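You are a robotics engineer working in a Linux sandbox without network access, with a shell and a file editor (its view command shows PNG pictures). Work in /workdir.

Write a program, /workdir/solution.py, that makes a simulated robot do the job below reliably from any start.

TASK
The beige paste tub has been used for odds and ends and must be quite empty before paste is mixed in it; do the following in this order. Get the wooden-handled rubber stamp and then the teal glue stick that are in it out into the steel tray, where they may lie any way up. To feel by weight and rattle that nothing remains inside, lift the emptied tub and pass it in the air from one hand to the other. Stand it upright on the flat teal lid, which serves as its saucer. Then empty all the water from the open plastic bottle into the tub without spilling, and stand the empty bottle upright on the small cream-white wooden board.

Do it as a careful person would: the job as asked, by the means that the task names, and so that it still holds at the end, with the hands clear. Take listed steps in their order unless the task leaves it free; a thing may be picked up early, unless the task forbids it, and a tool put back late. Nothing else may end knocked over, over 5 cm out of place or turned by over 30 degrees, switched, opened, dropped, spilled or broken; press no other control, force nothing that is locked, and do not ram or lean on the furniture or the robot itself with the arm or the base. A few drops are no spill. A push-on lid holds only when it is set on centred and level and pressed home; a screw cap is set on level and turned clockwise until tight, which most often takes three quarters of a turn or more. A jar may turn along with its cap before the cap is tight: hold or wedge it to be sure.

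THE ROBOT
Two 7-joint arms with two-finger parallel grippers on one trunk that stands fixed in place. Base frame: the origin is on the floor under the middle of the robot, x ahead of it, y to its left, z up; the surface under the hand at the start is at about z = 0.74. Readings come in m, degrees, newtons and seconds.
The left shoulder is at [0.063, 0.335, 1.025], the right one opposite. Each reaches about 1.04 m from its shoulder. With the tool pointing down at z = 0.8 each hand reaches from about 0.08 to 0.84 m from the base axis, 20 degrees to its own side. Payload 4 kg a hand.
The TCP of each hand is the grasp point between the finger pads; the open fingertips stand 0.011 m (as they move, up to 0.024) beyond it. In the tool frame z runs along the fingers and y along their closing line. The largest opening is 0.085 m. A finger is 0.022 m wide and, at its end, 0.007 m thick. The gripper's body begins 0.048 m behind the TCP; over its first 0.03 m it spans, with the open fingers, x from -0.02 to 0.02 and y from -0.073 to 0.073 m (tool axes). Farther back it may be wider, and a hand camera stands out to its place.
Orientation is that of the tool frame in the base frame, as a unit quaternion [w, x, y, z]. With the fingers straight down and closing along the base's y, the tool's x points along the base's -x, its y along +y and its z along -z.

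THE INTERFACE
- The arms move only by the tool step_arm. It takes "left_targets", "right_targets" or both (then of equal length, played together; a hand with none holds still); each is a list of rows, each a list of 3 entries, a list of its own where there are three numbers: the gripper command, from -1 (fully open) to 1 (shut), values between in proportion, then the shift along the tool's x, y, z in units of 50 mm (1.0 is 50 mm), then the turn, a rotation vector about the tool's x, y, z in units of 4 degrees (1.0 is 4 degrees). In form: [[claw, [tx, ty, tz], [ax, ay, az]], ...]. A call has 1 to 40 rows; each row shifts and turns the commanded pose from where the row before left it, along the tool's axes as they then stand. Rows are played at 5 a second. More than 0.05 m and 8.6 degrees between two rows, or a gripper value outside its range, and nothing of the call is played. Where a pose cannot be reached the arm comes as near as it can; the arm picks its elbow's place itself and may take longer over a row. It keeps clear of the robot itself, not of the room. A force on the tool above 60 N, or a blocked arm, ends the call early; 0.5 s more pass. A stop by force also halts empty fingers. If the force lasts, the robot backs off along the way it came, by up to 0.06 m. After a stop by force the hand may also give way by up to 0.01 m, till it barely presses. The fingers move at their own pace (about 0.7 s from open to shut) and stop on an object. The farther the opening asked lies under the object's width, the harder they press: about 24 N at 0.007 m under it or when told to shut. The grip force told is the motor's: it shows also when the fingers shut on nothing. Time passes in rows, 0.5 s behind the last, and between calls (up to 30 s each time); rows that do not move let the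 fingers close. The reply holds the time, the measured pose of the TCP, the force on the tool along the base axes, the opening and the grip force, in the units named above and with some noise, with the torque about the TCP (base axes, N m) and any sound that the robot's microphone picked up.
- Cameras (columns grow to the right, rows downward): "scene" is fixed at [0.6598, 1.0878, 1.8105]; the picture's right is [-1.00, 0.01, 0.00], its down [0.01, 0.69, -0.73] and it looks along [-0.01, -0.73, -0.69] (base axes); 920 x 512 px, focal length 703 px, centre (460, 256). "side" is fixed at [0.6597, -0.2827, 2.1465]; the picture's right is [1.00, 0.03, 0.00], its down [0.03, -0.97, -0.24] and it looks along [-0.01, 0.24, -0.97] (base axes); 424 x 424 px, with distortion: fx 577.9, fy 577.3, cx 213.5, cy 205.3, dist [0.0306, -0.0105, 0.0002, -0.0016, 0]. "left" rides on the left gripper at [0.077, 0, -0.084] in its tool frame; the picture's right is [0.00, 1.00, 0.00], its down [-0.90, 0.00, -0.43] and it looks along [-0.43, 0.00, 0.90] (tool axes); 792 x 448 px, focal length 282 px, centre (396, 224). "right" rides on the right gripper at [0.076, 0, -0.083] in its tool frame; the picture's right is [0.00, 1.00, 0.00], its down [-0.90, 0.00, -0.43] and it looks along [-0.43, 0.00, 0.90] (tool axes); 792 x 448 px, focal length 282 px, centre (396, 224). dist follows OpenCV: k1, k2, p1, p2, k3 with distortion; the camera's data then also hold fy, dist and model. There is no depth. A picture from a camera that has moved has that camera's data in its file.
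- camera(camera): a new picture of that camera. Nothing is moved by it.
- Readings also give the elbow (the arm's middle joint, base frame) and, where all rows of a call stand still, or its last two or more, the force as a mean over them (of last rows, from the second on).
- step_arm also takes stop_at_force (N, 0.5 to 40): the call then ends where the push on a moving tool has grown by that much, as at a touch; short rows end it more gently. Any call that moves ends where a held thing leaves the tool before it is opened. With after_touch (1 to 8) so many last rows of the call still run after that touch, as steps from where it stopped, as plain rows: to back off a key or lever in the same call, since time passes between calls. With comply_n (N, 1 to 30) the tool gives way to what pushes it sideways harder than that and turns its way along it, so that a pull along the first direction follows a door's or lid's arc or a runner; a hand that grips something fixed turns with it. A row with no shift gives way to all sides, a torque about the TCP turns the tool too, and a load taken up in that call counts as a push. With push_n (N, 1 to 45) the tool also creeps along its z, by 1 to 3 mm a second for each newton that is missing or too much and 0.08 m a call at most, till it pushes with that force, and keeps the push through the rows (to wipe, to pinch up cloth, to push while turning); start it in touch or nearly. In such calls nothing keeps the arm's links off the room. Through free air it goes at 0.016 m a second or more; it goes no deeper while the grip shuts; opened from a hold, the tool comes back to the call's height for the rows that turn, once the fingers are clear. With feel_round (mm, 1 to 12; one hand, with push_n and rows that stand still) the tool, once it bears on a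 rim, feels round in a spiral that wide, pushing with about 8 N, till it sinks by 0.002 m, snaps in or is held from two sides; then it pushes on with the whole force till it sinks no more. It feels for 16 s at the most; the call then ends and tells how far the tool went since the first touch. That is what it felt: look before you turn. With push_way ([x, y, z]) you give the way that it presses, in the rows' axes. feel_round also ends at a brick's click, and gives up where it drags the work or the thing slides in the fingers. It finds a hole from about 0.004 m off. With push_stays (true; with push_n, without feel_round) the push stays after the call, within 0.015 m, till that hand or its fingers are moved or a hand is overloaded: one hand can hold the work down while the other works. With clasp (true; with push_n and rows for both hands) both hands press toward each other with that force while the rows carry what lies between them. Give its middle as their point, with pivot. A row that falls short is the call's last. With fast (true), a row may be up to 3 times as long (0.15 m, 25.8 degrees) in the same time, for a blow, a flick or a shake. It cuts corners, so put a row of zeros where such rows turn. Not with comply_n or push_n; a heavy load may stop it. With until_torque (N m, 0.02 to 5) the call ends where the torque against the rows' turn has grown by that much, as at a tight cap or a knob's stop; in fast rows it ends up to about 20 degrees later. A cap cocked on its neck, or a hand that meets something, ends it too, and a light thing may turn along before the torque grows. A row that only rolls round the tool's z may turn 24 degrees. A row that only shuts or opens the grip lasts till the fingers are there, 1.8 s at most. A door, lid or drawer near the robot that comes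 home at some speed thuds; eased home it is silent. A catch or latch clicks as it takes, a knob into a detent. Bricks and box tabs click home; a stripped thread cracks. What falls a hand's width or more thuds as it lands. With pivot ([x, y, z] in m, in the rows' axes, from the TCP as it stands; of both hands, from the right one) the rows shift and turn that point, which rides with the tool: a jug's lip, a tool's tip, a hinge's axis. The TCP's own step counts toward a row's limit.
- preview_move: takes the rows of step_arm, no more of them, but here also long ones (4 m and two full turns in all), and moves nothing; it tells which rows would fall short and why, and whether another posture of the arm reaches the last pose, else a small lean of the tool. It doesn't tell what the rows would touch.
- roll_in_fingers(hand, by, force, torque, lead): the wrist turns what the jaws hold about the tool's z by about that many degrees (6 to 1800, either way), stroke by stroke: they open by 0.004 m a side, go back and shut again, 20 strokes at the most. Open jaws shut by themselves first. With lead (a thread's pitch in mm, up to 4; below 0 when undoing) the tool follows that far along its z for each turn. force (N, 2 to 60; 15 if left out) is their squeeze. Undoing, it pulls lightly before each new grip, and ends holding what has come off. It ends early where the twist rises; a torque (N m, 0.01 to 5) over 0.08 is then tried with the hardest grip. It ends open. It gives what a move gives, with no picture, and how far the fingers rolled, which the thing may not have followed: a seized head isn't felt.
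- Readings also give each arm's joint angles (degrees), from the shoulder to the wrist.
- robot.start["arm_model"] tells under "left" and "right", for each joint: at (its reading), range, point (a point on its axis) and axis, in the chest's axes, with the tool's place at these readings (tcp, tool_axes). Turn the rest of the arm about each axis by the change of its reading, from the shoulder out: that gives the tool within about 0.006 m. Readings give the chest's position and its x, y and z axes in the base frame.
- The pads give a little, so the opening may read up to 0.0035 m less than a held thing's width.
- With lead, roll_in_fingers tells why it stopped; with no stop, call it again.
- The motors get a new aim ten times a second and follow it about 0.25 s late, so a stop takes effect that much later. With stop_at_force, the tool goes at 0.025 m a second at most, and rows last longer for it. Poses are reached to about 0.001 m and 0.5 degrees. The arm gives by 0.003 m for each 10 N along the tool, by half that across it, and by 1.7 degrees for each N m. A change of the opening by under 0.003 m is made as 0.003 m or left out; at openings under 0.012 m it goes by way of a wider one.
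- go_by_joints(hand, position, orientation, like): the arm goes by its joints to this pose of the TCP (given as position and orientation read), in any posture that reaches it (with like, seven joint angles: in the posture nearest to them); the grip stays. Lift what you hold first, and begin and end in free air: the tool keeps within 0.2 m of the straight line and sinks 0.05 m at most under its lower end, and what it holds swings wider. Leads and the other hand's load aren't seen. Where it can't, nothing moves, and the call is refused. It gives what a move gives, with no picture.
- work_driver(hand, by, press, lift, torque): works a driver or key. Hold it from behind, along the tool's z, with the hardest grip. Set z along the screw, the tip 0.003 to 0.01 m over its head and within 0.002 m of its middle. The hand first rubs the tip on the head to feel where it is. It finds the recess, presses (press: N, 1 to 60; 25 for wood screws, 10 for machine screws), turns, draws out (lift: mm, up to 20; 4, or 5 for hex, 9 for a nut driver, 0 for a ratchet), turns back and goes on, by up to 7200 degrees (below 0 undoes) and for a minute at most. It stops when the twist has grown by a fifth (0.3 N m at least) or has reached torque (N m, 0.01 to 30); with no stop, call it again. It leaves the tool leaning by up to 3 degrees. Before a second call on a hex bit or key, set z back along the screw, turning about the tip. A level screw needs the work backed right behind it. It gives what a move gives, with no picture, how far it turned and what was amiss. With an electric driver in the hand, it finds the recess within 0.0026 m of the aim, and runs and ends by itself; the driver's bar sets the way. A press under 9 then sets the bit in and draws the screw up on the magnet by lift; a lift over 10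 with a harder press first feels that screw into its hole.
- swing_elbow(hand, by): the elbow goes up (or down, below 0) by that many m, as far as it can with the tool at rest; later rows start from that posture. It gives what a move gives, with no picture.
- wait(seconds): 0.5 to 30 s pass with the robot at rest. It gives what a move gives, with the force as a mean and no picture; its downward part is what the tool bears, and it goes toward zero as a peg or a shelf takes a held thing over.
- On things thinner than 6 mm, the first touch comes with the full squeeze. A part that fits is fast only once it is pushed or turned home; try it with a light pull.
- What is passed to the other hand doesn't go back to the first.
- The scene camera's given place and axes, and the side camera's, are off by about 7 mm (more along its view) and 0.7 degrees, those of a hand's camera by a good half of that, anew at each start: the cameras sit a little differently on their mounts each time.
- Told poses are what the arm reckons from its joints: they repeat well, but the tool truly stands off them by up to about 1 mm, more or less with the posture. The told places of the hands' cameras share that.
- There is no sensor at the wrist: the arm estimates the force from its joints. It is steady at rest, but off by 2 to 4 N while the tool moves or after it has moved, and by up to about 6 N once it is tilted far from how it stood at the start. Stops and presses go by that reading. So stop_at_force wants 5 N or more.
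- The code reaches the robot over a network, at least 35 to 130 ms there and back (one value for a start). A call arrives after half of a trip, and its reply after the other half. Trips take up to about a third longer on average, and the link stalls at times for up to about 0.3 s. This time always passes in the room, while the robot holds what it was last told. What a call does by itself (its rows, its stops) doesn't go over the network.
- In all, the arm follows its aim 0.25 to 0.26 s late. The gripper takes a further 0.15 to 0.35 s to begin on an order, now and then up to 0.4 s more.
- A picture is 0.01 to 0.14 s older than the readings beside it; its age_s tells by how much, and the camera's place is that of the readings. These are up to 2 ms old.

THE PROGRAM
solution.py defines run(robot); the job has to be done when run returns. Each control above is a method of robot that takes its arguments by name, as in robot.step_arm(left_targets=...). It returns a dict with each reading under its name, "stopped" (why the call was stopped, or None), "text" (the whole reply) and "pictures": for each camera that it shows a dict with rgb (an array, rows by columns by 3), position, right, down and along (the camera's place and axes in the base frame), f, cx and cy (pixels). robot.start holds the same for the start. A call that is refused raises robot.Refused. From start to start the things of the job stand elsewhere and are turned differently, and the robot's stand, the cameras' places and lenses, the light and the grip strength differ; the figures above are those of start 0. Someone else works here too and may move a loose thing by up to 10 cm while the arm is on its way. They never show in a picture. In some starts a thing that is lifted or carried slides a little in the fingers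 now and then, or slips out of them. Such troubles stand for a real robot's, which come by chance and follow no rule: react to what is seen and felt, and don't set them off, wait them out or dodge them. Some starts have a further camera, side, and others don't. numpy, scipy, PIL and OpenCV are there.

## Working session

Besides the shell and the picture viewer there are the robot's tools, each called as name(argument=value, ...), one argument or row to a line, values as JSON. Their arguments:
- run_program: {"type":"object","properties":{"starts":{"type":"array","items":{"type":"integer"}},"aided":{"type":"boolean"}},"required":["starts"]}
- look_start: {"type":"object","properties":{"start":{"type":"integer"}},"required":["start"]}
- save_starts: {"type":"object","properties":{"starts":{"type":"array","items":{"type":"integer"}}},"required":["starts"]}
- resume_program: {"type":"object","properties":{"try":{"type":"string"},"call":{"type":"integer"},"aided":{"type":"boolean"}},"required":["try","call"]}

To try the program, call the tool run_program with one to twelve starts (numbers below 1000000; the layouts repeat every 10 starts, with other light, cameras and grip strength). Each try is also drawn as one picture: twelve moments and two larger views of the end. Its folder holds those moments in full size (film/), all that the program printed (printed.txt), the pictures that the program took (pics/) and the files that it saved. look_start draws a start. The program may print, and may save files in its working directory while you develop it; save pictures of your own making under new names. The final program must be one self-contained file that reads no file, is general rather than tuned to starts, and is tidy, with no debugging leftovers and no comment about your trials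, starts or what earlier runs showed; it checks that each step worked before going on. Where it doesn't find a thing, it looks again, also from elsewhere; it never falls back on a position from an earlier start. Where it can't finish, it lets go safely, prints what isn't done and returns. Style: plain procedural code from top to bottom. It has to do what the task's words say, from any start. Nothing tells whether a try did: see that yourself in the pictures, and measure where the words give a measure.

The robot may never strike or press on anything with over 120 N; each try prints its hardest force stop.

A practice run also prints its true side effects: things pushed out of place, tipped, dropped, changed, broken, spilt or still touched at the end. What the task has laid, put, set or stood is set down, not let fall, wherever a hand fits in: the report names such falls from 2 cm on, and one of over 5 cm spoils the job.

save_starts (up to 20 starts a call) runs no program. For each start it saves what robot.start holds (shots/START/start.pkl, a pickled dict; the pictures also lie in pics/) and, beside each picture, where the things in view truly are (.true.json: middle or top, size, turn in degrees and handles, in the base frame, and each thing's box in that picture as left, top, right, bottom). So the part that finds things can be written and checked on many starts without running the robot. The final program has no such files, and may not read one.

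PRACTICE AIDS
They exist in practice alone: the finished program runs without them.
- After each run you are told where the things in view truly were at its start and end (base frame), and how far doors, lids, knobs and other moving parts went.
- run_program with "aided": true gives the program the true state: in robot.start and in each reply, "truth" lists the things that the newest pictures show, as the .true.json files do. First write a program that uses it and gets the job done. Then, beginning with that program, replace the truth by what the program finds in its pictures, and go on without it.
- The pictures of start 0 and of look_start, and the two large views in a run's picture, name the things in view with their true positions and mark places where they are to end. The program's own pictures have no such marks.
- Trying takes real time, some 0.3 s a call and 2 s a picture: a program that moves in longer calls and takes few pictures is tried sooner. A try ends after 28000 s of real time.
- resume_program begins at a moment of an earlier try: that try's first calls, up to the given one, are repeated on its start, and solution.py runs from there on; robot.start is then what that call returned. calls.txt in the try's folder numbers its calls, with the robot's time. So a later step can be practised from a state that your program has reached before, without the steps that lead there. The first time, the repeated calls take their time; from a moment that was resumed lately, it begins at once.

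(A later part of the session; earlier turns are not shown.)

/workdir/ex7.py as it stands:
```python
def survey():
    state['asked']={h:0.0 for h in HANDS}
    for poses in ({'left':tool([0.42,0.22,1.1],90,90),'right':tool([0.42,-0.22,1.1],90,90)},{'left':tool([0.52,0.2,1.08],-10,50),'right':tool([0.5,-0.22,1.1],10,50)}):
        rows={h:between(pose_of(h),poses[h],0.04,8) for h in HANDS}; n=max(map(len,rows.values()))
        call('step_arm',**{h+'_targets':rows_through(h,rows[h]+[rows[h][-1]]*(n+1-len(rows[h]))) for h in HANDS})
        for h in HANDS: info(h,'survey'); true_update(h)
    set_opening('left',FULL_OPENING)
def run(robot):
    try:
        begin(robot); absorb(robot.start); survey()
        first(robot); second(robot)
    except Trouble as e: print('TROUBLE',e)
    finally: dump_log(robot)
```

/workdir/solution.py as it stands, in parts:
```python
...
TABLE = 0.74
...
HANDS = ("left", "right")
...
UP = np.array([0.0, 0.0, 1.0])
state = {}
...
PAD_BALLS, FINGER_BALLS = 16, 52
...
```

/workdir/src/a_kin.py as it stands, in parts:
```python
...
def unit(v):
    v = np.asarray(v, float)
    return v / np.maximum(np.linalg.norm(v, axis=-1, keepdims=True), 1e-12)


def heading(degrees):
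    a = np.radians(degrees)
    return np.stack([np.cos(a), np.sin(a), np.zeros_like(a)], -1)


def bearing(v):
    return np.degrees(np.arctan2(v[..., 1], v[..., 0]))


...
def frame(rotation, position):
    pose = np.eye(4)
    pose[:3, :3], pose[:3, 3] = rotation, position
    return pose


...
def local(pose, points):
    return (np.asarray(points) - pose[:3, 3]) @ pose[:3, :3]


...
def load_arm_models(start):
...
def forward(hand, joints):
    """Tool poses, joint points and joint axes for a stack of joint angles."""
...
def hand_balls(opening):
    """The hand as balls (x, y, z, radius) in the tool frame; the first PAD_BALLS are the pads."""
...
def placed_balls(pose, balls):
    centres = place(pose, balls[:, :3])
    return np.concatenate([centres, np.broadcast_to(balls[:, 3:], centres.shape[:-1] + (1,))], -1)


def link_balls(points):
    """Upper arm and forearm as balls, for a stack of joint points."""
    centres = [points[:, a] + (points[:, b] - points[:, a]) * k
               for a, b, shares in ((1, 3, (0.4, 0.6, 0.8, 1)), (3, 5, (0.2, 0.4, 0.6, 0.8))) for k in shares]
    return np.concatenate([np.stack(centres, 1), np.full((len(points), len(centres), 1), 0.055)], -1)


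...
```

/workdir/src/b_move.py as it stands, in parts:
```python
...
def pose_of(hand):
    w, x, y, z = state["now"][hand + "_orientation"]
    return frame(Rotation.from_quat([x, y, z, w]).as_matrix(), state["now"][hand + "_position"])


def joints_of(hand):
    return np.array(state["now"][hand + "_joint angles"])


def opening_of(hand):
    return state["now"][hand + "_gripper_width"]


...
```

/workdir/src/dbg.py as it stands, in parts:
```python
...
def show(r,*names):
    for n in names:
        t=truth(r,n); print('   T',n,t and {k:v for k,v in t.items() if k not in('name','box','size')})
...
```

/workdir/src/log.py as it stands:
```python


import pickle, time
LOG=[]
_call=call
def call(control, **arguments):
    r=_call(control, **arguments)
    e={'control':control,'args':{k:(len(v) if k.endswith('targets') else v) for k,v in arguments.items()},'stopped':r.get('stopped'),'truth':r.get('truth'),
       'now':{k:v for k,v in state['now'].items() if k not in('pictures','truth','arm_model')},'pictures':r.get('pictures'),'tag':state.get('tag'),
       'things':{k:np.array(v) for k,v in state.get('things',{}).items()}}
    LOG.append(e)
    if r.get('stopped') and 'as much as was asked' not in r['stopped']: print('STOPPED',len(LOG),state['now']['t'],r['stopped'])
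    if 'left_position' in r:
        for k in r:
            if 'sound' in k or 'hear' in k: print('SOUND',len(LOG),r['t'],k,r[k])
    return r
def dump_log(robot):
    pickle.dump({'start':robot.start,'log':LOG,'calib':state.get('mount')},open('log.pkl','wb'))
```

View /workdir/v/a.png

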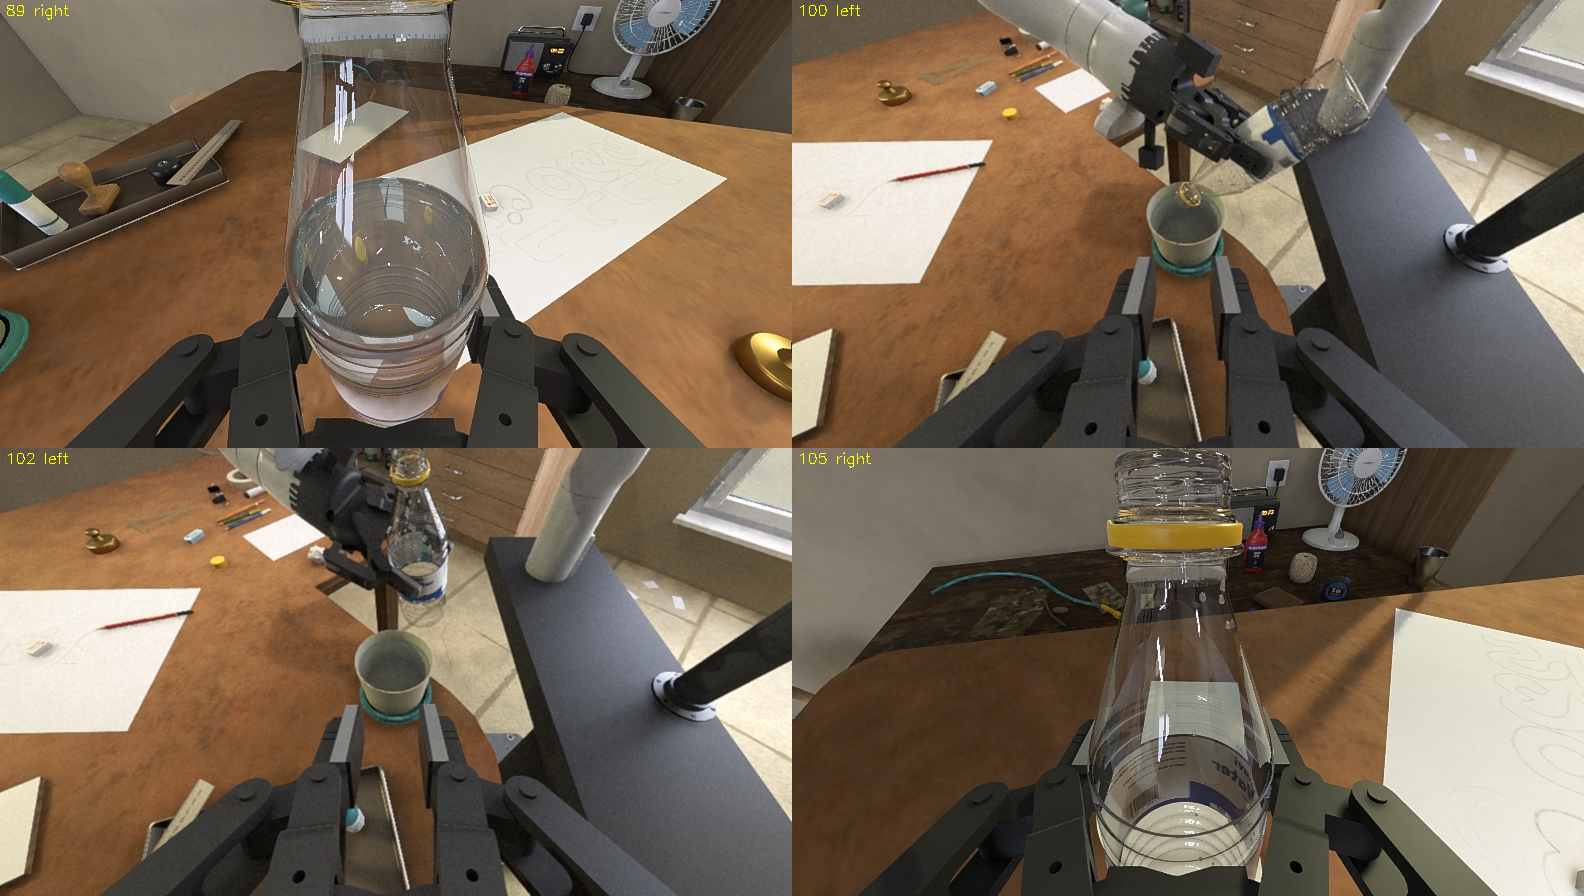

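```bash
cd /workdir && cat > an4.py <<'E'
import pickle,numpy as np
for s in range(20):
    S=pickle.load(open(f'shots/{s}/start.pkl','rb'))
    print(s,' | '.join(f"{k} {p['rgb'].shape[1]}x{p['rgb'].shape[0]} f{p['f']:.0f}"+(f" {p.get('model')} {np.round(p['dist'],2).tolist()}" if 'dist' in p else '') for k,p in S['pictures'].items() if k!='side'), np.round(S['pictures']['scene']['position'],2).tolist(), 'side' in S['pictures'])
print({k:(v if k!='rgb' else 0) for k,v in S['pictures']['left'].items()})
E
python an4.py | cut -c1-330
```

```text
0 scene 920x512 f703 | right 792x448 f282 | left 792x448 f282 [0.66, 1.09, 1.81] True
1 scene 920x512 f506 | right 792x448 f282 | left 792x448 f282 [0.95, 0.74, 1.42] True
2 scene 920x512 f580 | right 792x448 f282 | left 792x448 f282 [0.77, -0.56, 1.56] True
3 scene 920x512 f541 | right 792x448 f282 | left 792x448 f282 [0.56, 0.84, 1.39] True
4 scene 920x512 f512 | right 792x448 f282 | left 792x448 f282 [1.2, -0.41, 1.63] True
5 scene 920x512 f651 | right 792x448 f282 | left 792x448 f282 [0.94, 0.68, 1.92] True
6 scene 920x512 f640 | right 792x448 f282 | left 792x448 f282 [0.87, -0.62, 1.47] True
7 scene 920x512 f591 | right 792x448 f282 | left 792x448 f282 [0.98, -0.52, 1.6] True
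8 scene 920x512 f703 | right 792x448 f282 | left 792x448 f282 [0.72, -1.1, 2.11] True
9 scene 920x512 f636 | right 792x448 f282 | left 792x448 f282 [0.9, -0.63, 1.45] True
10 scene 920x512 f589 | right 792x448 f282 | left 792x448 f282 [0.22, 0.8, 1.44] True
11 scene 920x512 f485 | right 792x448 f282 | left 792x448 f282 [0.83, 0.64, 1.65] True
12 scene 920x512 f688 | right 792x448 f282 | left 792x448 f282 [1.06, -0.53, 1.47] True
13 scene 920x512 f664 | right 792x448 f282 | left 792x448 f282 [0.57, 0.79, 1.9] True
14 scene 920x512 f484 | right 792x448 f282 | left 792x448 f282 [0.93, 0.57, 1.63] True
15 scene 920x512 f682 | right 792x448 f282 | left 792x448 f282 [1.04, 0.65, 1.88] True
16 scene 920x512 f465 | right 792x448 f282 | left 792x448 f282 [0.89, 0.5, 1.65] True
17 scene 920x512 f516 | right 792x448 f282 | left 792x448 f282 [0.59, 0.66, 1.68] True
18 scene 920x512 f703 | right 792x448 f282 | left 792x448 f282 [0.45, -1.18, 1.96] True
19 scene 920x512 f525 | right 792x448 f282 | left 792x448 f282 [0.55, 0.69, 1.66] True
{'position': array([0.3351, 0.2041, 1.21  ]), 'right': array([ 1.0e-04,  1.0e+00, -1.1e-03]), 'down': array([9.027e-01, 3.000e-04, 4.301e-01]), 'along': array([ 0.4301, -0.001 , -0.9027]), 'f': 282.0, 'cx': 396.0, 'cy': 224.0, 'age_s': 0.031, 'rgb': 0}
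```

```bash
cd /workdir && cat > src/d_see.py <<'E'


# ---------------------------------------------------------------- pictures

def view_of(camera, picture):
    """A picture with its camera's pose and a mask of the pixels that the robot doesn't hide."""
    rgb = np.ascontiguousarray(picture["rgb"])
    lens = np.array([[picture["f"], 0, picture["cx"] - 0.5], [0, picture["f"], picture["cy"] - 0.5], [0, 0, 1.0]])
    if "dist" in picture:
        rgb = cv2.undistort(rgb, lens, np.array(picture["dist"], float))
    told = frame(np.column_stack([picture[k] for k in ("right", "down", "along")]), picture["position"])
    view = {"camera": camera, "rgb": rgb, "lens": lens, "told": told, "pose": told @ state["mount"][camera]}
    hidden = np.zeros(rgb.shape[:2], np.uint8)
    for hand in HANDS:
        balls = np.vstack([placed_balls(pose_of(hand), hand_balls(opening_of(hand))),
                           link_balls(forward(hand, joints_of(hand)[None])[1])[0]])
        for ball in balls[:FINGER_BALLS + 2] if hand == camera else balls:
            outline = pixels(view, ball[:3] + (ball[3] + 0.002) * SPHERE)
            if np.abs(outline).max() < 5000:
                cv2.fillConvexPoly(hidden, cv2.convexHull(np.round(outline).astype(np.int32)), 1)
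    view["free"] = (1 - hidden).astype(np.float32)
    return view


SPHERE = unit([v for v in itertools.product((-1, 0, 1), repeat=3) if any(v)])


def look(camera):
    return view_of(camera, call("camera", camera=camera)["pictures"][camera])


def pixels(view, points):
    """Where points appear in a view; far outside it for those behind the camera."""
    seen = local(view["pose"], points) @ view["lens"].T
    return np.where(seen[..., 2:] > 0.004, seen[..., :2] / np.maximum(seen[..., 2:], 0.004), -9999)


def rays(view, spots):
    return unit(np.concatenate([spots, np.ones_like(spots[..., :1])], -1)
                @ np.linalg.inv(view["lens"]).T @ view["pose"][:3, :3].T)


def on_level(view, spots, height):
    """The points at this height that these pixels show."""
    eye, ray = view["pose"][:3, 3], rays(view, spots)
    return eye + ray * ((height - eye[2]) / np.minimum(ray[..., 2], -1e-3))[..., None]


def sample(image, spots):
    """The image's values at these places, zero outside of it."""
    spots = np.asarray(spots, np.float32)
    flat = spots.reshape(-1, 2)
    flat = np.vstack([flat, np.zeros((-len(flat) % 256, 2), np.float32)]).reshape(-1, 256, 2)
    values = cv2.remap(image, flat, None, cv2.INTER_LINEAR)
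    return values.reshape((-1,) + image.shape[2:])[:spots.size // 2].reshape(spots.shape[:-1] + image.shape[2:])


def grid(middle, half, step, height):
    """Level points around a place; the first index goes with x."""
    x, y = (middle[k] + np.arange(-half[k], half[k] + step / 2, step) for k in (0, 1))
    return np.stack(np.broadcast_arrays(x[:, None], y[None], height), -1)
E
cat > dev.py <<'E'
import pickle,sys,os,glob
src=''.join(open(f).read() for f in sorted(glob.glob('/workdir/src/[a-e]_*.py')))
exec(compile(src,'all','exec'))
np.set_printoptions(precision=4,suppress=True,linewidth=200)
NAMES={'tub':'paste tub','lid':'tub lid','bottle':'water bottle','board':'primed board','tray':'steel tray','glue':'glue stick','stamp':'rubber stamp'}
def load(run):
    L=pickle.load(open(f'/workdir/runs/{run}/log.pkl','rb'))
    state.clear(); load_arm_models(L['start']); state['mount']={k:np.eye(4) for k in('left','right','scene')}; state['things']={}
    return L
def view(L,i,cam=None):
    if i<0: state['now']=L['start']; return view_of(cam,L['start']['pictures'][cam])
    e=L['log'][i]; state['now']=e['now']; cam=e['args']['camera']
    return view_of(cam,e['pictures'][cam])
def shots(L): return [(i,e['args']['camera']) for i,e in enumerate(L['log']) if e['control']=='camera']
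def tru(L,i,key,field='centre'):
    for j in list(range(i,-2,-1))+list(range(i,len(L['log']))):
        T=L['start']['truth'] if j<0 else L['log'][j]['truth']
        for t in T or []:
            if t['name']==NAMES[key] and field in t: return t
def montage(ims,cols,out='/workdir/v/a.png',scale=1):
    ims=[np.ascontiguousarray(i if i.ndim==3 else np.dstack([i]*3)) for i in ims]
    ims=[i if i.dtype==np.uint8 else np.clip(i*255,0,255).astype(np.uint8) for i in ims]
    if scale!=1: ims=[cv2.resize(i,None,fx=scale,fy=scale,interpolation=cv2.INTER_AREA if scale<1 else cv2.INTER_CUBIC) for i in ims]
    H=max(i.shape[0] for i in ims);W=max(i.shape[1] for i in ims)
    ims=[cv2.copyMakeBorder(i,0,H-i.shape[0]+2,0,W-i.shape[1]+2,0) for i in ims]
    while len(ims)%cols: ims.append(np.zeros_like(ims[0]))
    cv2.imwrite(out,np.vstack([np.hstack(ims[i:i+cols]) for i in range(0,len(ims),cols)])[...,::-1])
def survey_views(L):
    return [view(L,-1,'left'),view(L,-1,'right')]+[view(L,i) for i,c in shots(L)[:4]]+[view(L,-1,'scene')]
E
cat > t3.py <<'E'
from dev import *
L=load('008_start3'); V=survey_views(L)
G=grid((0.7,0),(0.45,0.6),0.003,TABLE)[::-1,::-1]
ims=[]
for v in V:
    p=pixels(v,G); ims.append((sample(v['rgb'],p)*(0.4+0.6*sample(v['free'],p))[...,None]).astype(np.uint8))
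ims.append(cv2.resize((V[4]['rgb']*(0.5+0.5*V[4]['free'])[...,None]).astype(np.uint8),(400,226)))
montage(ims,4); print(shots(L))
E
python t3.py
```

```text
[(1, 'left'), (2, 'right'), (4, 'left'), (5, 'right'), (10, 'left'), (15, 'right'), (16, 'left'), (21, 'left'), (22, 'right'), (28, 'right'), (33, 'right'), (34, 'scene'), (37, 'right'), (41, 'right'), (43, 'right'), (48, 'right'), (49, 'scene'), (52, 'right'), (56, 'right'), (58, 'right'), (61, 'left'), (65, 'scene'), (67, 'left'), (69, 'right'), (71, 'right'), (73, 'left'), (74, 'scene'), (77, 'left'), (80, 'left'), (83, 'scene'), (85, 'right'), (87, 'right'), (90, 'right'), (93, 'left'), (95, 'left'), (97, 'left'), (99, 'left'), (101, 'left'), (103, 'left'), (106, 'right'), (111, 'right')]
```

View /workdir/v/a.png

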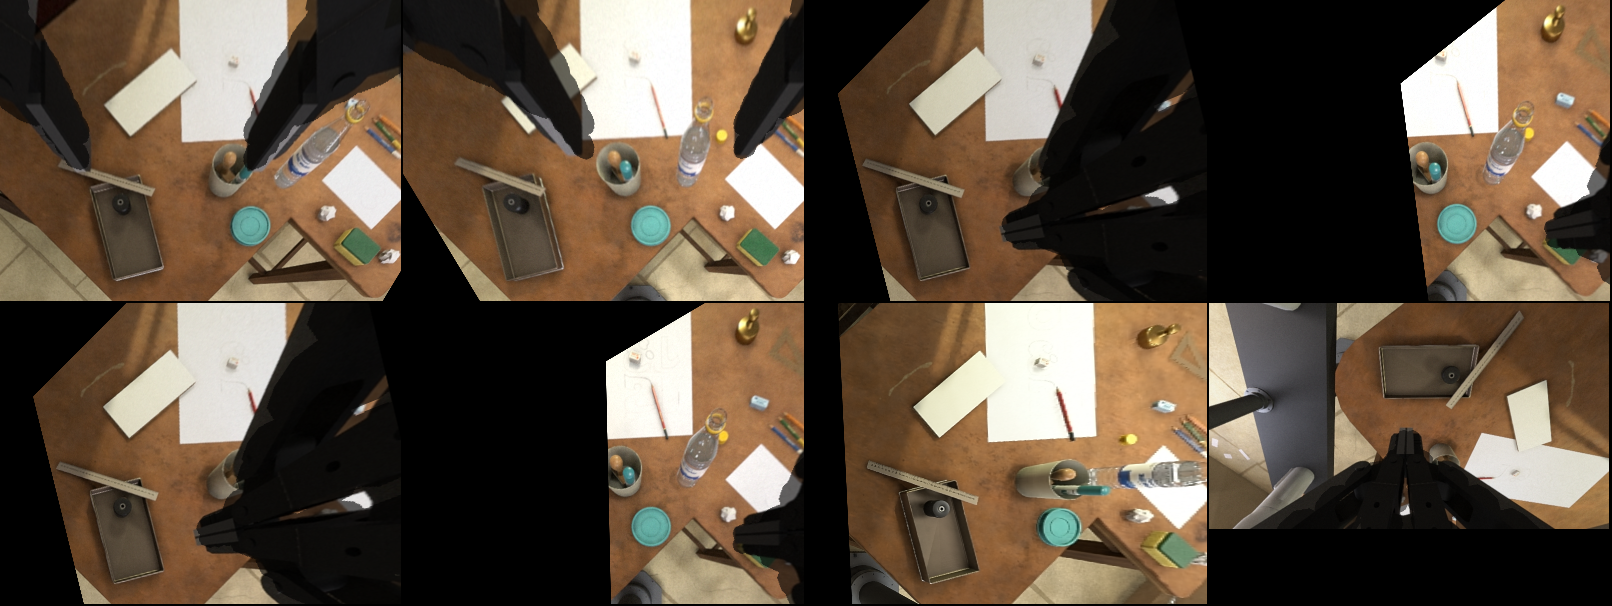

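```bash
cd /workdir && for s in 3 6; do grep survey runs/008_start$s/printed.txt | cut -c1-250; done; python - <<'E'
from dev import *
L=load('008_start3')
print(L['log'][3]['now']['text'][:900])
E
```

```text
survey left t 3.9 [0.4099, 0.2018, 1.1132] w 0.0 F [-1.6, -1.0, 1.7] q [-22.8, 54.6, -119.9, 84.3, 53.1, 117.4, 175.3] None
survey right t 3.9 [0.4197, -0.2165, 1.1033] w 0.0 F [1.3, 0.0, -1.7] q [-6.4, 10.5, -29.2, 85.8, 5.1, 84.9, 74.5] None
survey left t 4.9 [0.4097, 0.2013, 1.113] w 0.0 F [-1.3, -1.5, 0.6] q [-22.7, 54.6, -119.8, 84.3, 53.1, 117.4, 175.7] None
survey right t 4.9 [0.4266, -0.2174, 1.1032] w 0.0 F [0.6, 0.6, -2.6] q [-7.9, 9.3, -27.9, 87.1, 2.6, 81.8, 70.8] None
survey left t 3.1 [0.4238, 0.2024, 1.0992] w 0.0 F [0.8, 2.3, 2.6] q [-22.1, 57.0, -119.4, 84.4, 55.6, 117.4, 175.5] None
survey right t 3.1 [0.4172, -0.2215, 1.1024] w 0.0 F [3.4, -3.0, 0.3] q [137.4, -18.7, 102.6, 88.7, 18.2, 87.2, 62.2] None
survey left t 4.2 [0.423, 0.2015, 1.0983] w 0.0 F [1.0, 2.3, 1.6] q [-22.0, 56.9, -119.2, 84.6, 55.5, 117.3, 175.2] None
survey right t 4.2 [0.4252, -0.2213, 1.1018] w 0.0 F [-0.3, -0.7, -1.0] q [133.2, -17.0, 102.1, 90.1, 15.5, 83.1, 58.7] None
t: 4.9
left_position: [0.4097, 0.2013, 1.113]
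left_orientation: [0.001, 0.617, 0.787, 0.001]
left_wrist_force: [-1.3, -1.5, 0.6]
left_ft_torque: [0.19, -0.16, -0.03]
left_gripper_width: 0.0
left_grasp_force: 20.6
left_joint angles: [-22.7, 54.6, -119.8, 84.3, 53.1, 117.4, 175.7]
left_elbow: [0.368, 0.4749, 1.273]
left hand out of reach, approached as far as the arm can: row 1 (row 1: joint 6, 7 at its end (1 is at the shoulder); short by 0.008 m and 8.0 degrees)
right_position: [0.4266, -0.2174, 1.1032]
right_orientation: [-0.003, 0.703, 0.711, 0.03]
right_wrist_force: [0.6, 0.6, -2.6]
right_ft_torque: [0.0, 0.33, -0.1]
right_gripper_width: 0.0
right_grasp_force: 20.9
right_joint angles: [-7.9, 9.3, -27.9, 87.1, 2.6, 81.8, 70.8]
right_elbow: [0.123, -0.3448, 1.4409]
left joints allow a turn about the tool's z of: [0.0, -360.0]
right joints allow a turn about the tool's z of: [250.0, -110
```

```bash
cd /workdir && cat > src/e_cal.py <<'E'


def table_pattern(view, points):
    """The table as seen from straight above, evened out in contrast, and where that is valid."""
    spots = pixels(view, points)
    grey = sample(np.log(view["rgb"].astype(np.float32).mean(2) + 20), spots)
    ray = points - view["pose"][:3, 3]
    sharp = (ray ** 2).sum(-1) / np.abs(ray[..., 2]) < 0.005 * view["lens"][0, 0]
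    valid = cv2.erode(((sample(view["free"], spots) > 0.99) & sharp).astype(np.uint8), np.ones((25, 25)))
    detail = cv2.GaussianBlur(grey, (0, 0), 1.0) - cv2.GaussianBlur(grey, (0, 0), 5)
    detail /= np.sqrt(cv2.GaussianBlur(detail ** 2, (0, 0), 5)) + 0.004
    return np.clip(128 + 45 * detail, 0, 255).astype(np.uint8), valid


def table_matches(views):
    """For pairs of views, the pixels that show the same spots of the table."""
    points = grid((0.65, 0), (0.45, 0.66), 0.002, TABLE)
    patterns = [table_pattern(view, points) for view in views]
    matches = []
    for a, b in itertools.combinations(range(len(views)), 2):
        (first, valid_a), (second, valid_b) = patterns[a], patterns[b]
        here = cv2.goodFeaturesToTrack(first, 300, 0.1, 12, mask=valid_a & valid_b, blockSize=11)
        if here is None:
            continue
        there, found, error = cv2.calcOpticalFlowPyrLK(first, second, here, None, winSize=(21, 21), maxLevel=2)
        good = (found[:, 0] > 0) & (error[:, 0] < 20) & (np.linalg.norm(there - here, axis=2)[:, 0] < 20)
        if good.any():
            matches.append([(views[k], pixels(views[k], sample(points, spots[good, 0]))) for k, spots in ((a, here), (b, there))])
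    return matches


def calibrate(views):
    """Find how the cameras truly sit on their mounts, from what several views show of the table."""
    spread = np.array([[0.004] * 3 + [0.007] * 3] * 2 + [[0.008] * 3 + [0.012] * 3])

    def mount(values):
        for camera, row in zip(HANDS + ("scene",), values.reshape(3, 6) * spread):
            state["mount"][camera] = frame(Rotation.from_rotvec(row[3:]).as_matrix(), row[:3])
        for view in views:
            view["pose"] = view["told"] @ state["mount"][view["camera"]]

    def misfit(values, matches, noise):
        mount(values)
        apart = np.vstack([on_level(*a, TABLE) - on_level(*b, TABLE) for a, b in matches] + [np.zeros(3)])[:, :2] / noise
        length = np.maximum(np.linalg.norm(apart, axis=1, keepdims=True), 1e-9)
        return np.concatenate([values, (apart / length * np.sqrt(np.log1p(length ** 2))).ravel()])

    values = np.zeros(18)
    for noises in ((0.006, 0.002), (0.001, 0.0006)):
        matches = table_matches(views)
        for noise in noises:
            values = least_squares(misfit, values, args=(matches, noise), max_nfev=30).x
        mount(values)
    return values.reshape(3,6)*spread, matches
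E
cat > t4.py <<'E'
from dev import *
import time
for s in (3,6,1,9):
    L=load(f'008_start{s}'); V=survey_views(L); t=time.time()
    m,M=calibrate(V); 
    r=np.concatenate([np.linalg.norm(on_level(*a,TABLE)-on_level(*b,TABLE),axis=1) for a,b in M])
    print(s,round(time.time()-t,1),len(r),np.percentile(r*1000,[25,50,75])); print((m*([1000]*3+[57.3]*3)).round(2))
    state['mount']={k:np.eye(4) for k in('left','right','scene')}
    sh=shots(L); V=survey_views(L)[:2]+[view(L,sh[k][0]) for k in (0,1,4,5,9,12,15,17,20,24,25,28,30,33)]
    m,M=calibrate(V); 
    r=np.concatenate([np.linalg.norm(on_level(*a,TABLE)-on_level(*b,TABLE),axis=1) for a,b in M])
    print('  gold',round(time.time()-t,1),len(r),np.percentile(r*1000,[25,50,75])); print((m*([1000]*3+[57.3]*3)).round(2)[:2])
P=grid((0.65, 0), (0.45, 0.66), 0.002, TABLE)
montage([(lambda p:p[0]*p[1])(table_pattern(v,P))[::-1,::-1] for v in V[:4]],2)
E
python t4.py
```

```text
3 1.5 1667 [0.525  0.9703 2.8015]
[[ 2.97  3.54 -0.91 -0.18 -0.22  0.19]
 [-2.37  2.07  5.83  0.05 -0.22  0.1 ]
 [-1.5  -1.12 -7.47 -0.06  0.22  0.28]]
  gold 6.6 3774 [0.7888 1.4172 4.0191]
[[ 3.68  3.92  0.55 -0.12 -0.27  0.16]
 [-1.86  1.36  6.03  0.03 -0.23  0.03]]
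6 1.3 1650 [0.3829 0.6474 1.2502]
[[ 0.39 -3.45 -4.44 -0.57 -0.37 -0.02]
 [-2.81 -2.5   0.5  -0.24 -0.43  0.29]
 [ 0.94 -3.59 11.57 -0.85  0.19  0.57]]
  gold 7.2 3932 [0.5946 1.052  1.8093]
[[ 0.07 -2.5  -4.45 -0.52 -0.31 -0.18]
 [-1.83 -5.09 -1.08 -0.57 -0.44  0.25]]
1 1.3 1532 [0.3274 0.6059 1.2085]
[[-0.6   4.05 -9.98 -0.53  0.27  0.17]
 [ 2.26  0.4  -4.43  0.06  0.48 -0.41]
 [ 2.35  1.87 -9.97 -0.12  0.28 -0.71]]
  gold 8.2 4464 [0.9955 1.6247 2.7358]
[[ 2.44  1.95 -5.71 -0.52 -0.06  0.11]
 [-0.55 -2.48 -1.02 -0.08  0.73 -0.43]]
9 1.2 1391 [0.3388 0.6034 1.0469]
[[ 0.84  0.09  2.52 -0.37 -0.25 -0.15]
 [ 0.5  -2.61 -5.38 -0.44 -0.39  0.16]
 [ 2.45 -2.93  8.45  0.06  0.8   0.13]]
  gold 9.8 4142 [1.0219 1.7203 2.6815]
[[ 2.05 -1.45  4.82 -0.53 -0.2  -0.19]
 [ 0.   -4.26 -5.35 -0.5  -0.28  0.17]]
```

View /workdir/v/a.png

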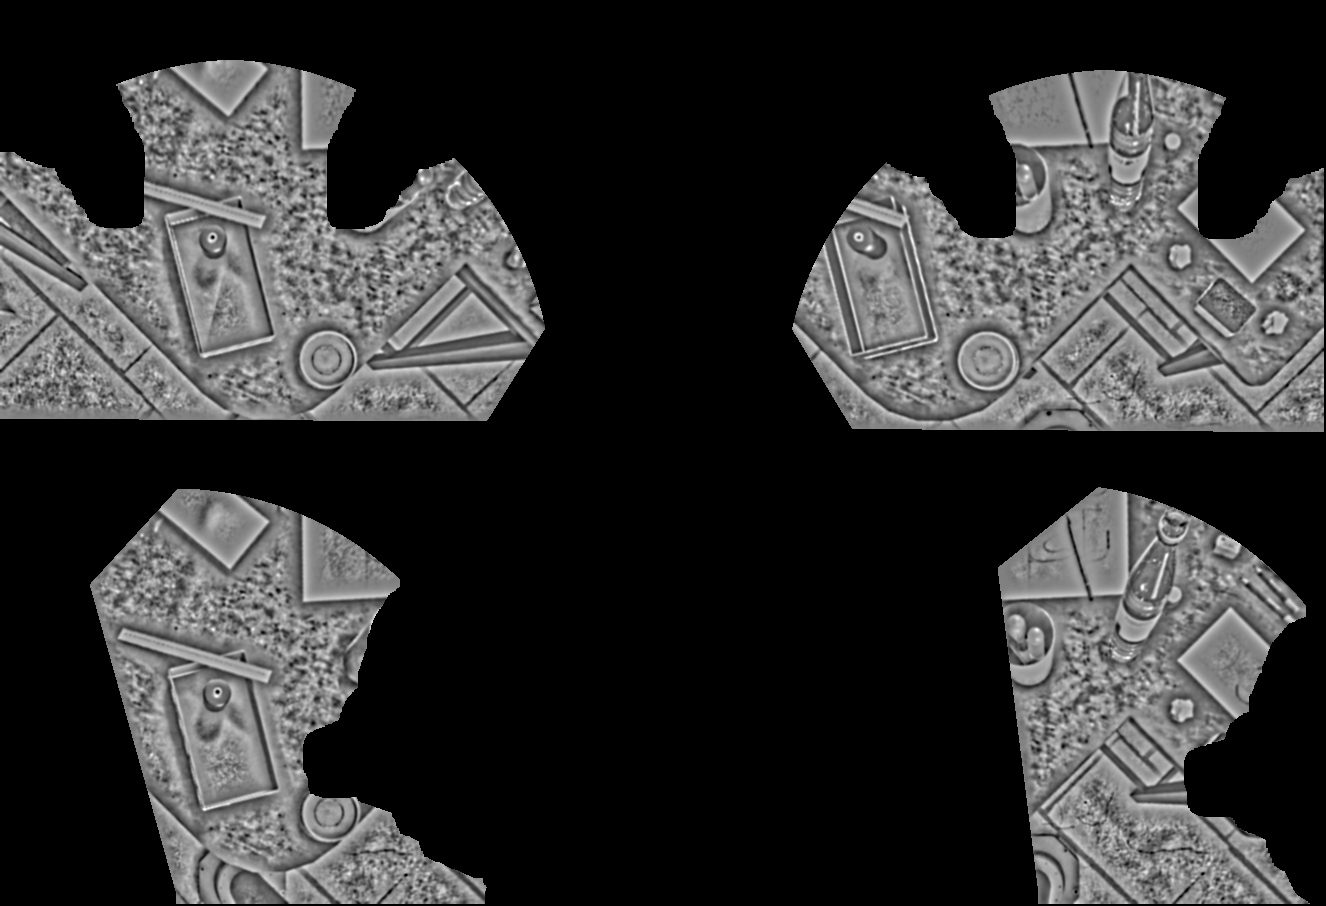

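```bash
cd /workdir && cat > t5.py <<'E'
from dev import *
rows={}
cal={}
def med(v,P):
    p=pixels(v,np.asarray(P)); ok=sample(v['free'],p)>0.99
    if ok.mean()<0.5: return None
    return np.median(sample(v['rgb'],p)[ok].astype(float),0)
for s in range(1,11):
    L=load(f'008_start{s}'); sh=shots(L)
    V=survey_views(L)+[view(L,sh[k][0]) for k in (4,5,9,12,15,17,20,24,25,28,30)]
    calibrate(V); cal[s]=dict(state['mount'])
    ring=heading(np.arange(0,360,10.))
    for k,v in enumerate(V[:7]):
        c=lambda key,f='centre': np.array(tru(L,-1,key,f)[f])
        G=grid((0.65,0),(0.25,0.35),0.01,TABLE).reshape(-1,3); p=pixels(v,G); col=sample(v['rgb'],p)[sample(v['free'],p)>0.99].astype(float)
        col=col[(col[:,0]>1.2*col[:,1])&(col[:,1]>col[:,2])]; tab=np.median(col,0)
        to=unit((v['pose'][:3,3]-c('tub'))*[1,1,0]); b=bearing(to)
        S={'table':tab,'lid':med(v,c('lid')*[1,1,0]+UP*0.753+ring*0.04),
           'board':med(v,c('board')*[1,1,0]+UP*0.748+ring*0.04),
           'tubout':med(v,c('tub')*[1,1,0]+UP*0.79+heading(b+np.arange(-50,50,5.))*0.05),
           'tubin':med(v,c('tub')*[1,1,0]+UP*0.80+heading(b+180+np.arange(-70,70,5.))*0.05),
           'knob':med(v,np.array(tru(L,-1,'stamp')['handles'][0])+ring*0.005),
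           'glue':med(v,c('glue')+UP*0.04+ring*0.004),
           'tray':med(v,c('tray','top')*[1,1,0]+UP*0.744+ring*0.03+heading(-166)*0.04),
           'sheet':None}
        for n,x in S.items():
            if x is not None: rows.setdefault(n,[]).append([s,k,*x,*np.log((x+3)/(tab+3))])
pickle.dump(cal,open('cal008.pkl','wb'))
for n,r in rows.items():
    r=np.array(r); x=r[:,2:5]; d=r[:,5:]
    f=np.column_stack([x[:,1],np.log((x[:,0]+3)/(x[:,1]+3)),np.log((x[:,2]+3)/(x[:,1]+3)),d[:,1],d[:,0]-d[:,1],d[:,2]-d[:,1]])
    print(n,len(r),' | '.join(' '.join(f'{a:.2f}' for a in np.percentile(f[:,j],[2,50,98])) for j in range(6)))
E
python t5.py
```

```text
table 70 70.00 87.00 113.24 | 0.33 0.38 0.48 | -0.52 -0.46 -0.38 | 0.00 0.00 0.00 | 0.00 0.00 0.00 | 0.00 0.00 0.00
lid 52 125.11 148.25 199.69 | -0.57 -0.51 -0.42 | -0.11 -0.06 -0.02 | 0.33 0.55 0.67 | -0.95 -0.89 -0.84 | 0.35 0.41 0.45
board 40 158.35 213.75 255.00 | -0.01 0.01 0.13 | -0.18 -0.10 -0.02 | 0.62 0.92 1.12 | -0.40 -0.37 -0.34 | 0.31 0.36 0.41
tubout 65 77.26 130.00 152.36 | 0.03 0.08 0.20 | -0.31 -0.14 -0.08 | -0.04 0.29 0.59 | -0.36 -0.30 -0.22 | 0.14 0.30 0.37
tubin 49 74.10 96.00 140.58 | -0.11 0.06 0.17 | -0.24 -0.17 -0.07 | -0.14 -0.03 0.52 | -0.50 -0.30 -0.26 | 0.20 0.28 0.36
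knob 50 86.31 127.00 150.60 | 0.23 0.27 0.39 | -0.51 -0.39 -0.30 | 0.08 0.29 0.53 | -0.13 -0.09 -0.06 | -0.04 0.04 0.15
glue 46 92.10 134.50 160.65 | -0.73 -0.66 -0.52 | -0.13 -0.02 0.04 | 0.02 0.34 0.56 | -1.10 -1.02 -0.87 | 0.34 0.42 0.48
tray 50 55.96 79.00 107.31 | 0.09 0.14 0.27 | -0.27 -0.22 -0.13 | -0.29 -0.07 0.12 | -0.27 -0.24 -0.22 | 0.21 0.26 0.31
```

```bash
cd /workdir && cat > t6.py <<'E'
from dev import *
cal=pickle.load(open('cal008.pkl','rb'))
def crop(v,c,r=0.075,n=200):
    p=pixels(v,c); d=np.linalg.norm(c-v['pose'][:3,3]); h=r/d*v['lens'][0,0]*1.15
    g=np.stack(np.meshgrid(np.linspace(-h,h,n),np.linspace(-h,h,n)),-1)+p
    return sample(v['rgb'],g)
ims=[]
for s in map(int,sys.argv[1].split(',')):
    L=load(f'008_start{s}'); sh=shots(L); state['mount']=cal[s]
    for k in map(int,sys.argv[2].split(',')):
        i=sh[k][0]; v=view(L,i); ims.append(crop(v,np.array(tru(L,i,sys.argv[3])['centre'])+UP*float(sys.argv[4]),float(sys.argv[5])))
montage(ims,len(sys.argv[2].split(',')))
E
python t6.py 1,2,5,8 1,4,5,6,7,11,12,17 tub 0.025 0.07
```

```text
(no output)
```

View /workdir/v/a.png

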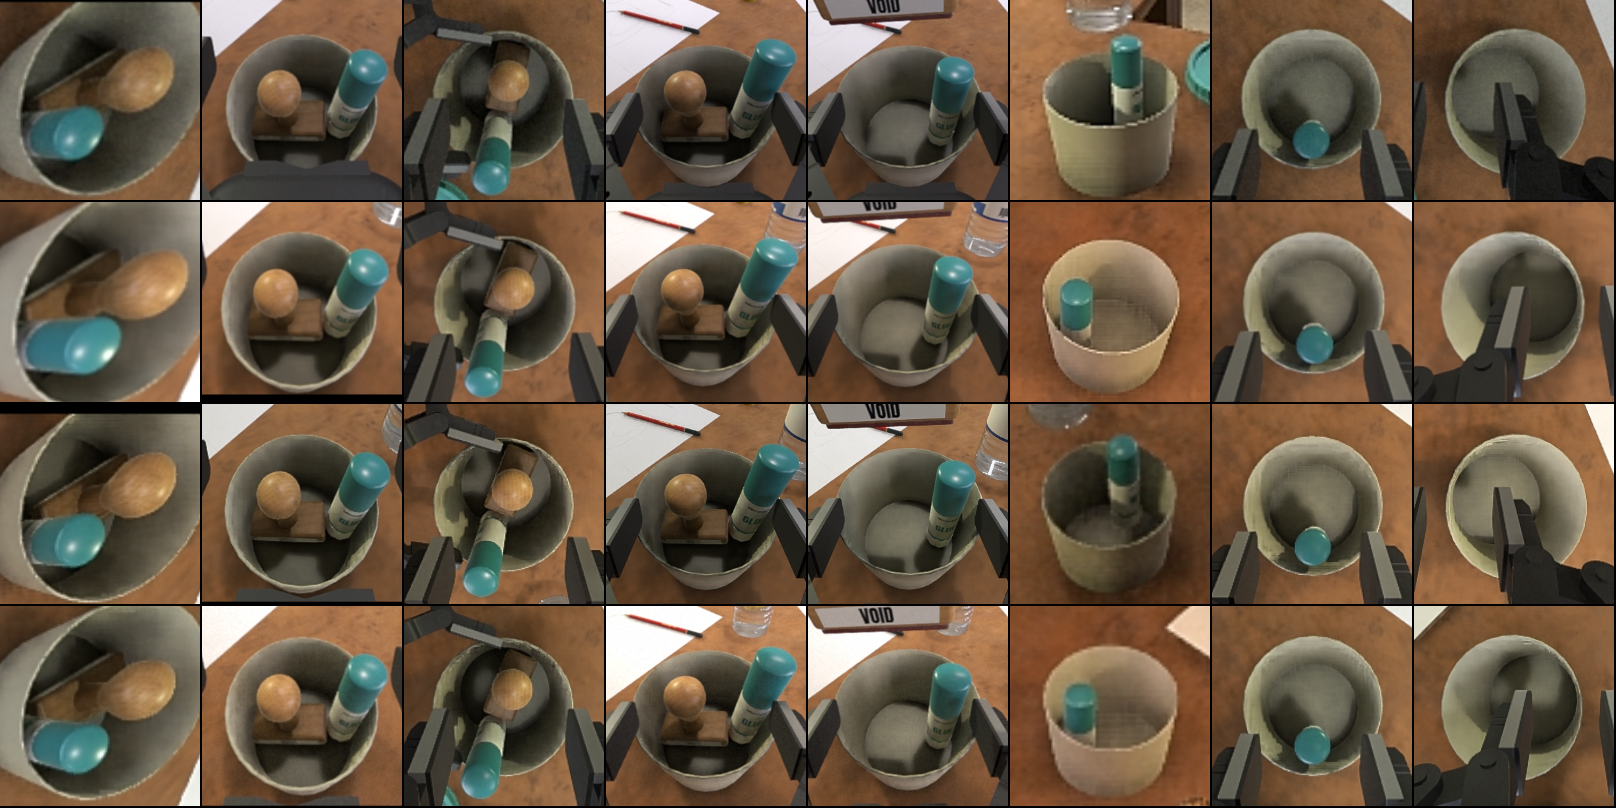

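```bash
cd /workdir && cat > t7.py <<'E'
from dev import *
cal=pickle.load(open('cal008.pkl','rb'))
ims=[]
for s in (2,3,5,8):
    L=load(f'008_start{s}'); sh=shots(L); state['mount']=cal[s]
    for k in (30,):
        i=sh[k][0]; v=view(L,i); c=np.array(tru(L,i,'bottle')['centre'])*[1,1,0]+UP*TABLE
        side=unit(np.cross(UP,v['pose'][:3,3]-c))
        P=c+np.arange(0.23,-0.02,-0.0004)[:,None,None]*UP+np.arange(-0.05,0.05,0.0004)[None,:,None]*side
        im=sample(v['rgb'],pixels(v,P)).copy()
        for h in range(0,23): y=int((0.23-h*0.01)/0.0004); cv2.line(im,(0,y),(12,y),(0,255,255),1); cv2.putText(im,str(h),(14,y+4),0,0.35,(0,255,255),1)
        ims.append(im); print(v['pose'][:3,3]-c)
    if s in (2,8):
        i=sh[33][0]; v=view(L,i); t=tru(L,i,'bottle'); ims.append(cv2.resize(crop:=sample(v['rgb'],np.stack(np.meshgrid(np.linspace(-40,40,250),np.linspace(-100,100,625)),-1)+pixels(v,np.array(t['centre']))),(250,625)))
montage(ims,6)
E
python t7.py
```

```text
[-0.0704 -0.1211  0.2304]
[-0.0382 -0.1344  0.2248]
[ 0.002  -0.1444  0.2302]
[-0.0711 -0.1244  0.2319]
```

View /workdir/v/a.png

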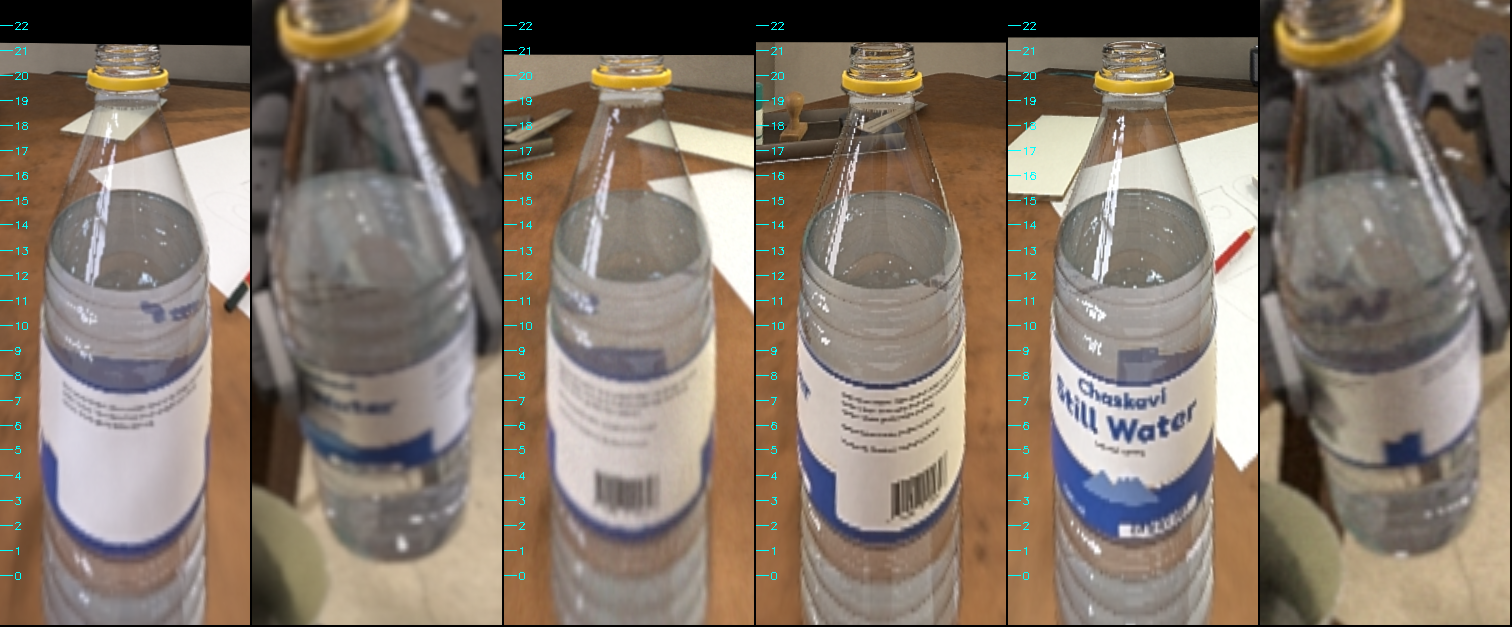

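```bash
cd /workdir && cat > t8.py <<'E'
from dev import *
cal=pickle.load(open('cal008.pkl','rb'))
for s in (2,7):
    L=load(f'008_start{s}'); sh=shots(L); state['mount']=cal[s]
    G=grid((0.65,0),(0.25,0.35),0.01,TABLE).reshape(-1,3)
    ref={}
    for cam in HANDS:
        v=view(L,-1,cam); p=pixels(v,G); ref[cam]=np.where((sample(v['free'],p)>0.99)[:,None],sample(v['rgb'],p).astype(float),np.nan)
    out=[]
    for i,cam in sh:
        if cam!='right': continue
        v=view(L,i); p=pixels(v,G); c=np.where((sample(v['free'],p)>0.99)[:,None],sample(v['rgb'],p).astype(float),np.nan)
        ok=(c[:,0]>1.2*c[:,1])&(ref[cam][:,0]>1.2*ref[cam][:,1]); d=np.log(c[ok]/ref[cam][ok])
        out.append(f"{np.median(d[:,1]):.2f}/{np.median(d[:,0]-d[:,1]):.2f}/{np.median(d[:,2]-d[:,1]):.2f}")
    print(s,' '.join(out))
E
python t8.py 2>&1 | cut -c1-600
```

```text
/workdir/t8.py:13: RuntimeWarning: divide by zero encountered in log
  ok=(c[:,0]>1.2*c[:,1])&(ref[cam][:,0]>1.2*ref[cam][:,1]); d=np.log(c[ok]/ref[cam][ok])
2 0.00/0.00/0.00 -0.01/0.00/0.00 -0.11/0.01/-0.00 -0.13/0.01/-0.01 0.07/-0.01/0.03 -0.05/-0.00/0.01 -0.08/0.00/-0.00 0.01/0.00/0.00 0.08/-0.01/0.02 0.09/-0.01/0.02 -0.02/0.00/0.00 0.03/0.00/0.00 -0.06/0.00/-0.00 -0.01/0.00/-0.00 -0.08/0.01/-0.01 -0.07/0.00/-0.00 -0.03/0.00/0.00 0.03/0.00/0.00 -0.05/0.01/-0.04 -0.11/0.01/-0.01
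7 -0.10/0.00/-0.01 -0.04/0.00/-0.00 -0.15/0.01/-0.01 -0.13/0.01/-0.01 0.02/-0.00/0.01 -0.11/0.00/-0.00 -0.01/0.00/0.00 -0.12/0.01/-0.01 -0.01/-0.00/0.01 0.02/-0.00/0.01 -0.08/0.00/0.00 -0.02/0.00/0.01 -0.12/0.01/-0.01 -0.04/0.00/-0.00 0.01/0.01/-0.01 -0.03/0.01/-0.01 -0.02/0.01/-0.01 -0.08/0.01/-0.02 -0.05/0.02/0.02 -0.03/0.01/0.00
```

```bash
cd /workdir && sed -i "s/'left':tool(\[0.42,0.22,1.1\],90,90)/'left':tool([0.42,0.22,1.1],-90,90)/" ex7.py && cat >> src/log.py <<'E'
_out=[]
def print(*a,**k):
    if not _out: _out.append(open('out.txt','w'))
    _out[0].write(' '.join(map(str,a))+'\n'); _out[0].flush()
E
cat src/a_kin.py src/b_move.py src/c_plan.py src/dbg.py src/log.py ex5b.py ex6b.py ex7.py > solution.py; du -sh runs; df -h . | tail -1
```

```text
914M	runs
/dev/vda        252G  2.4G   79G   3% /
```

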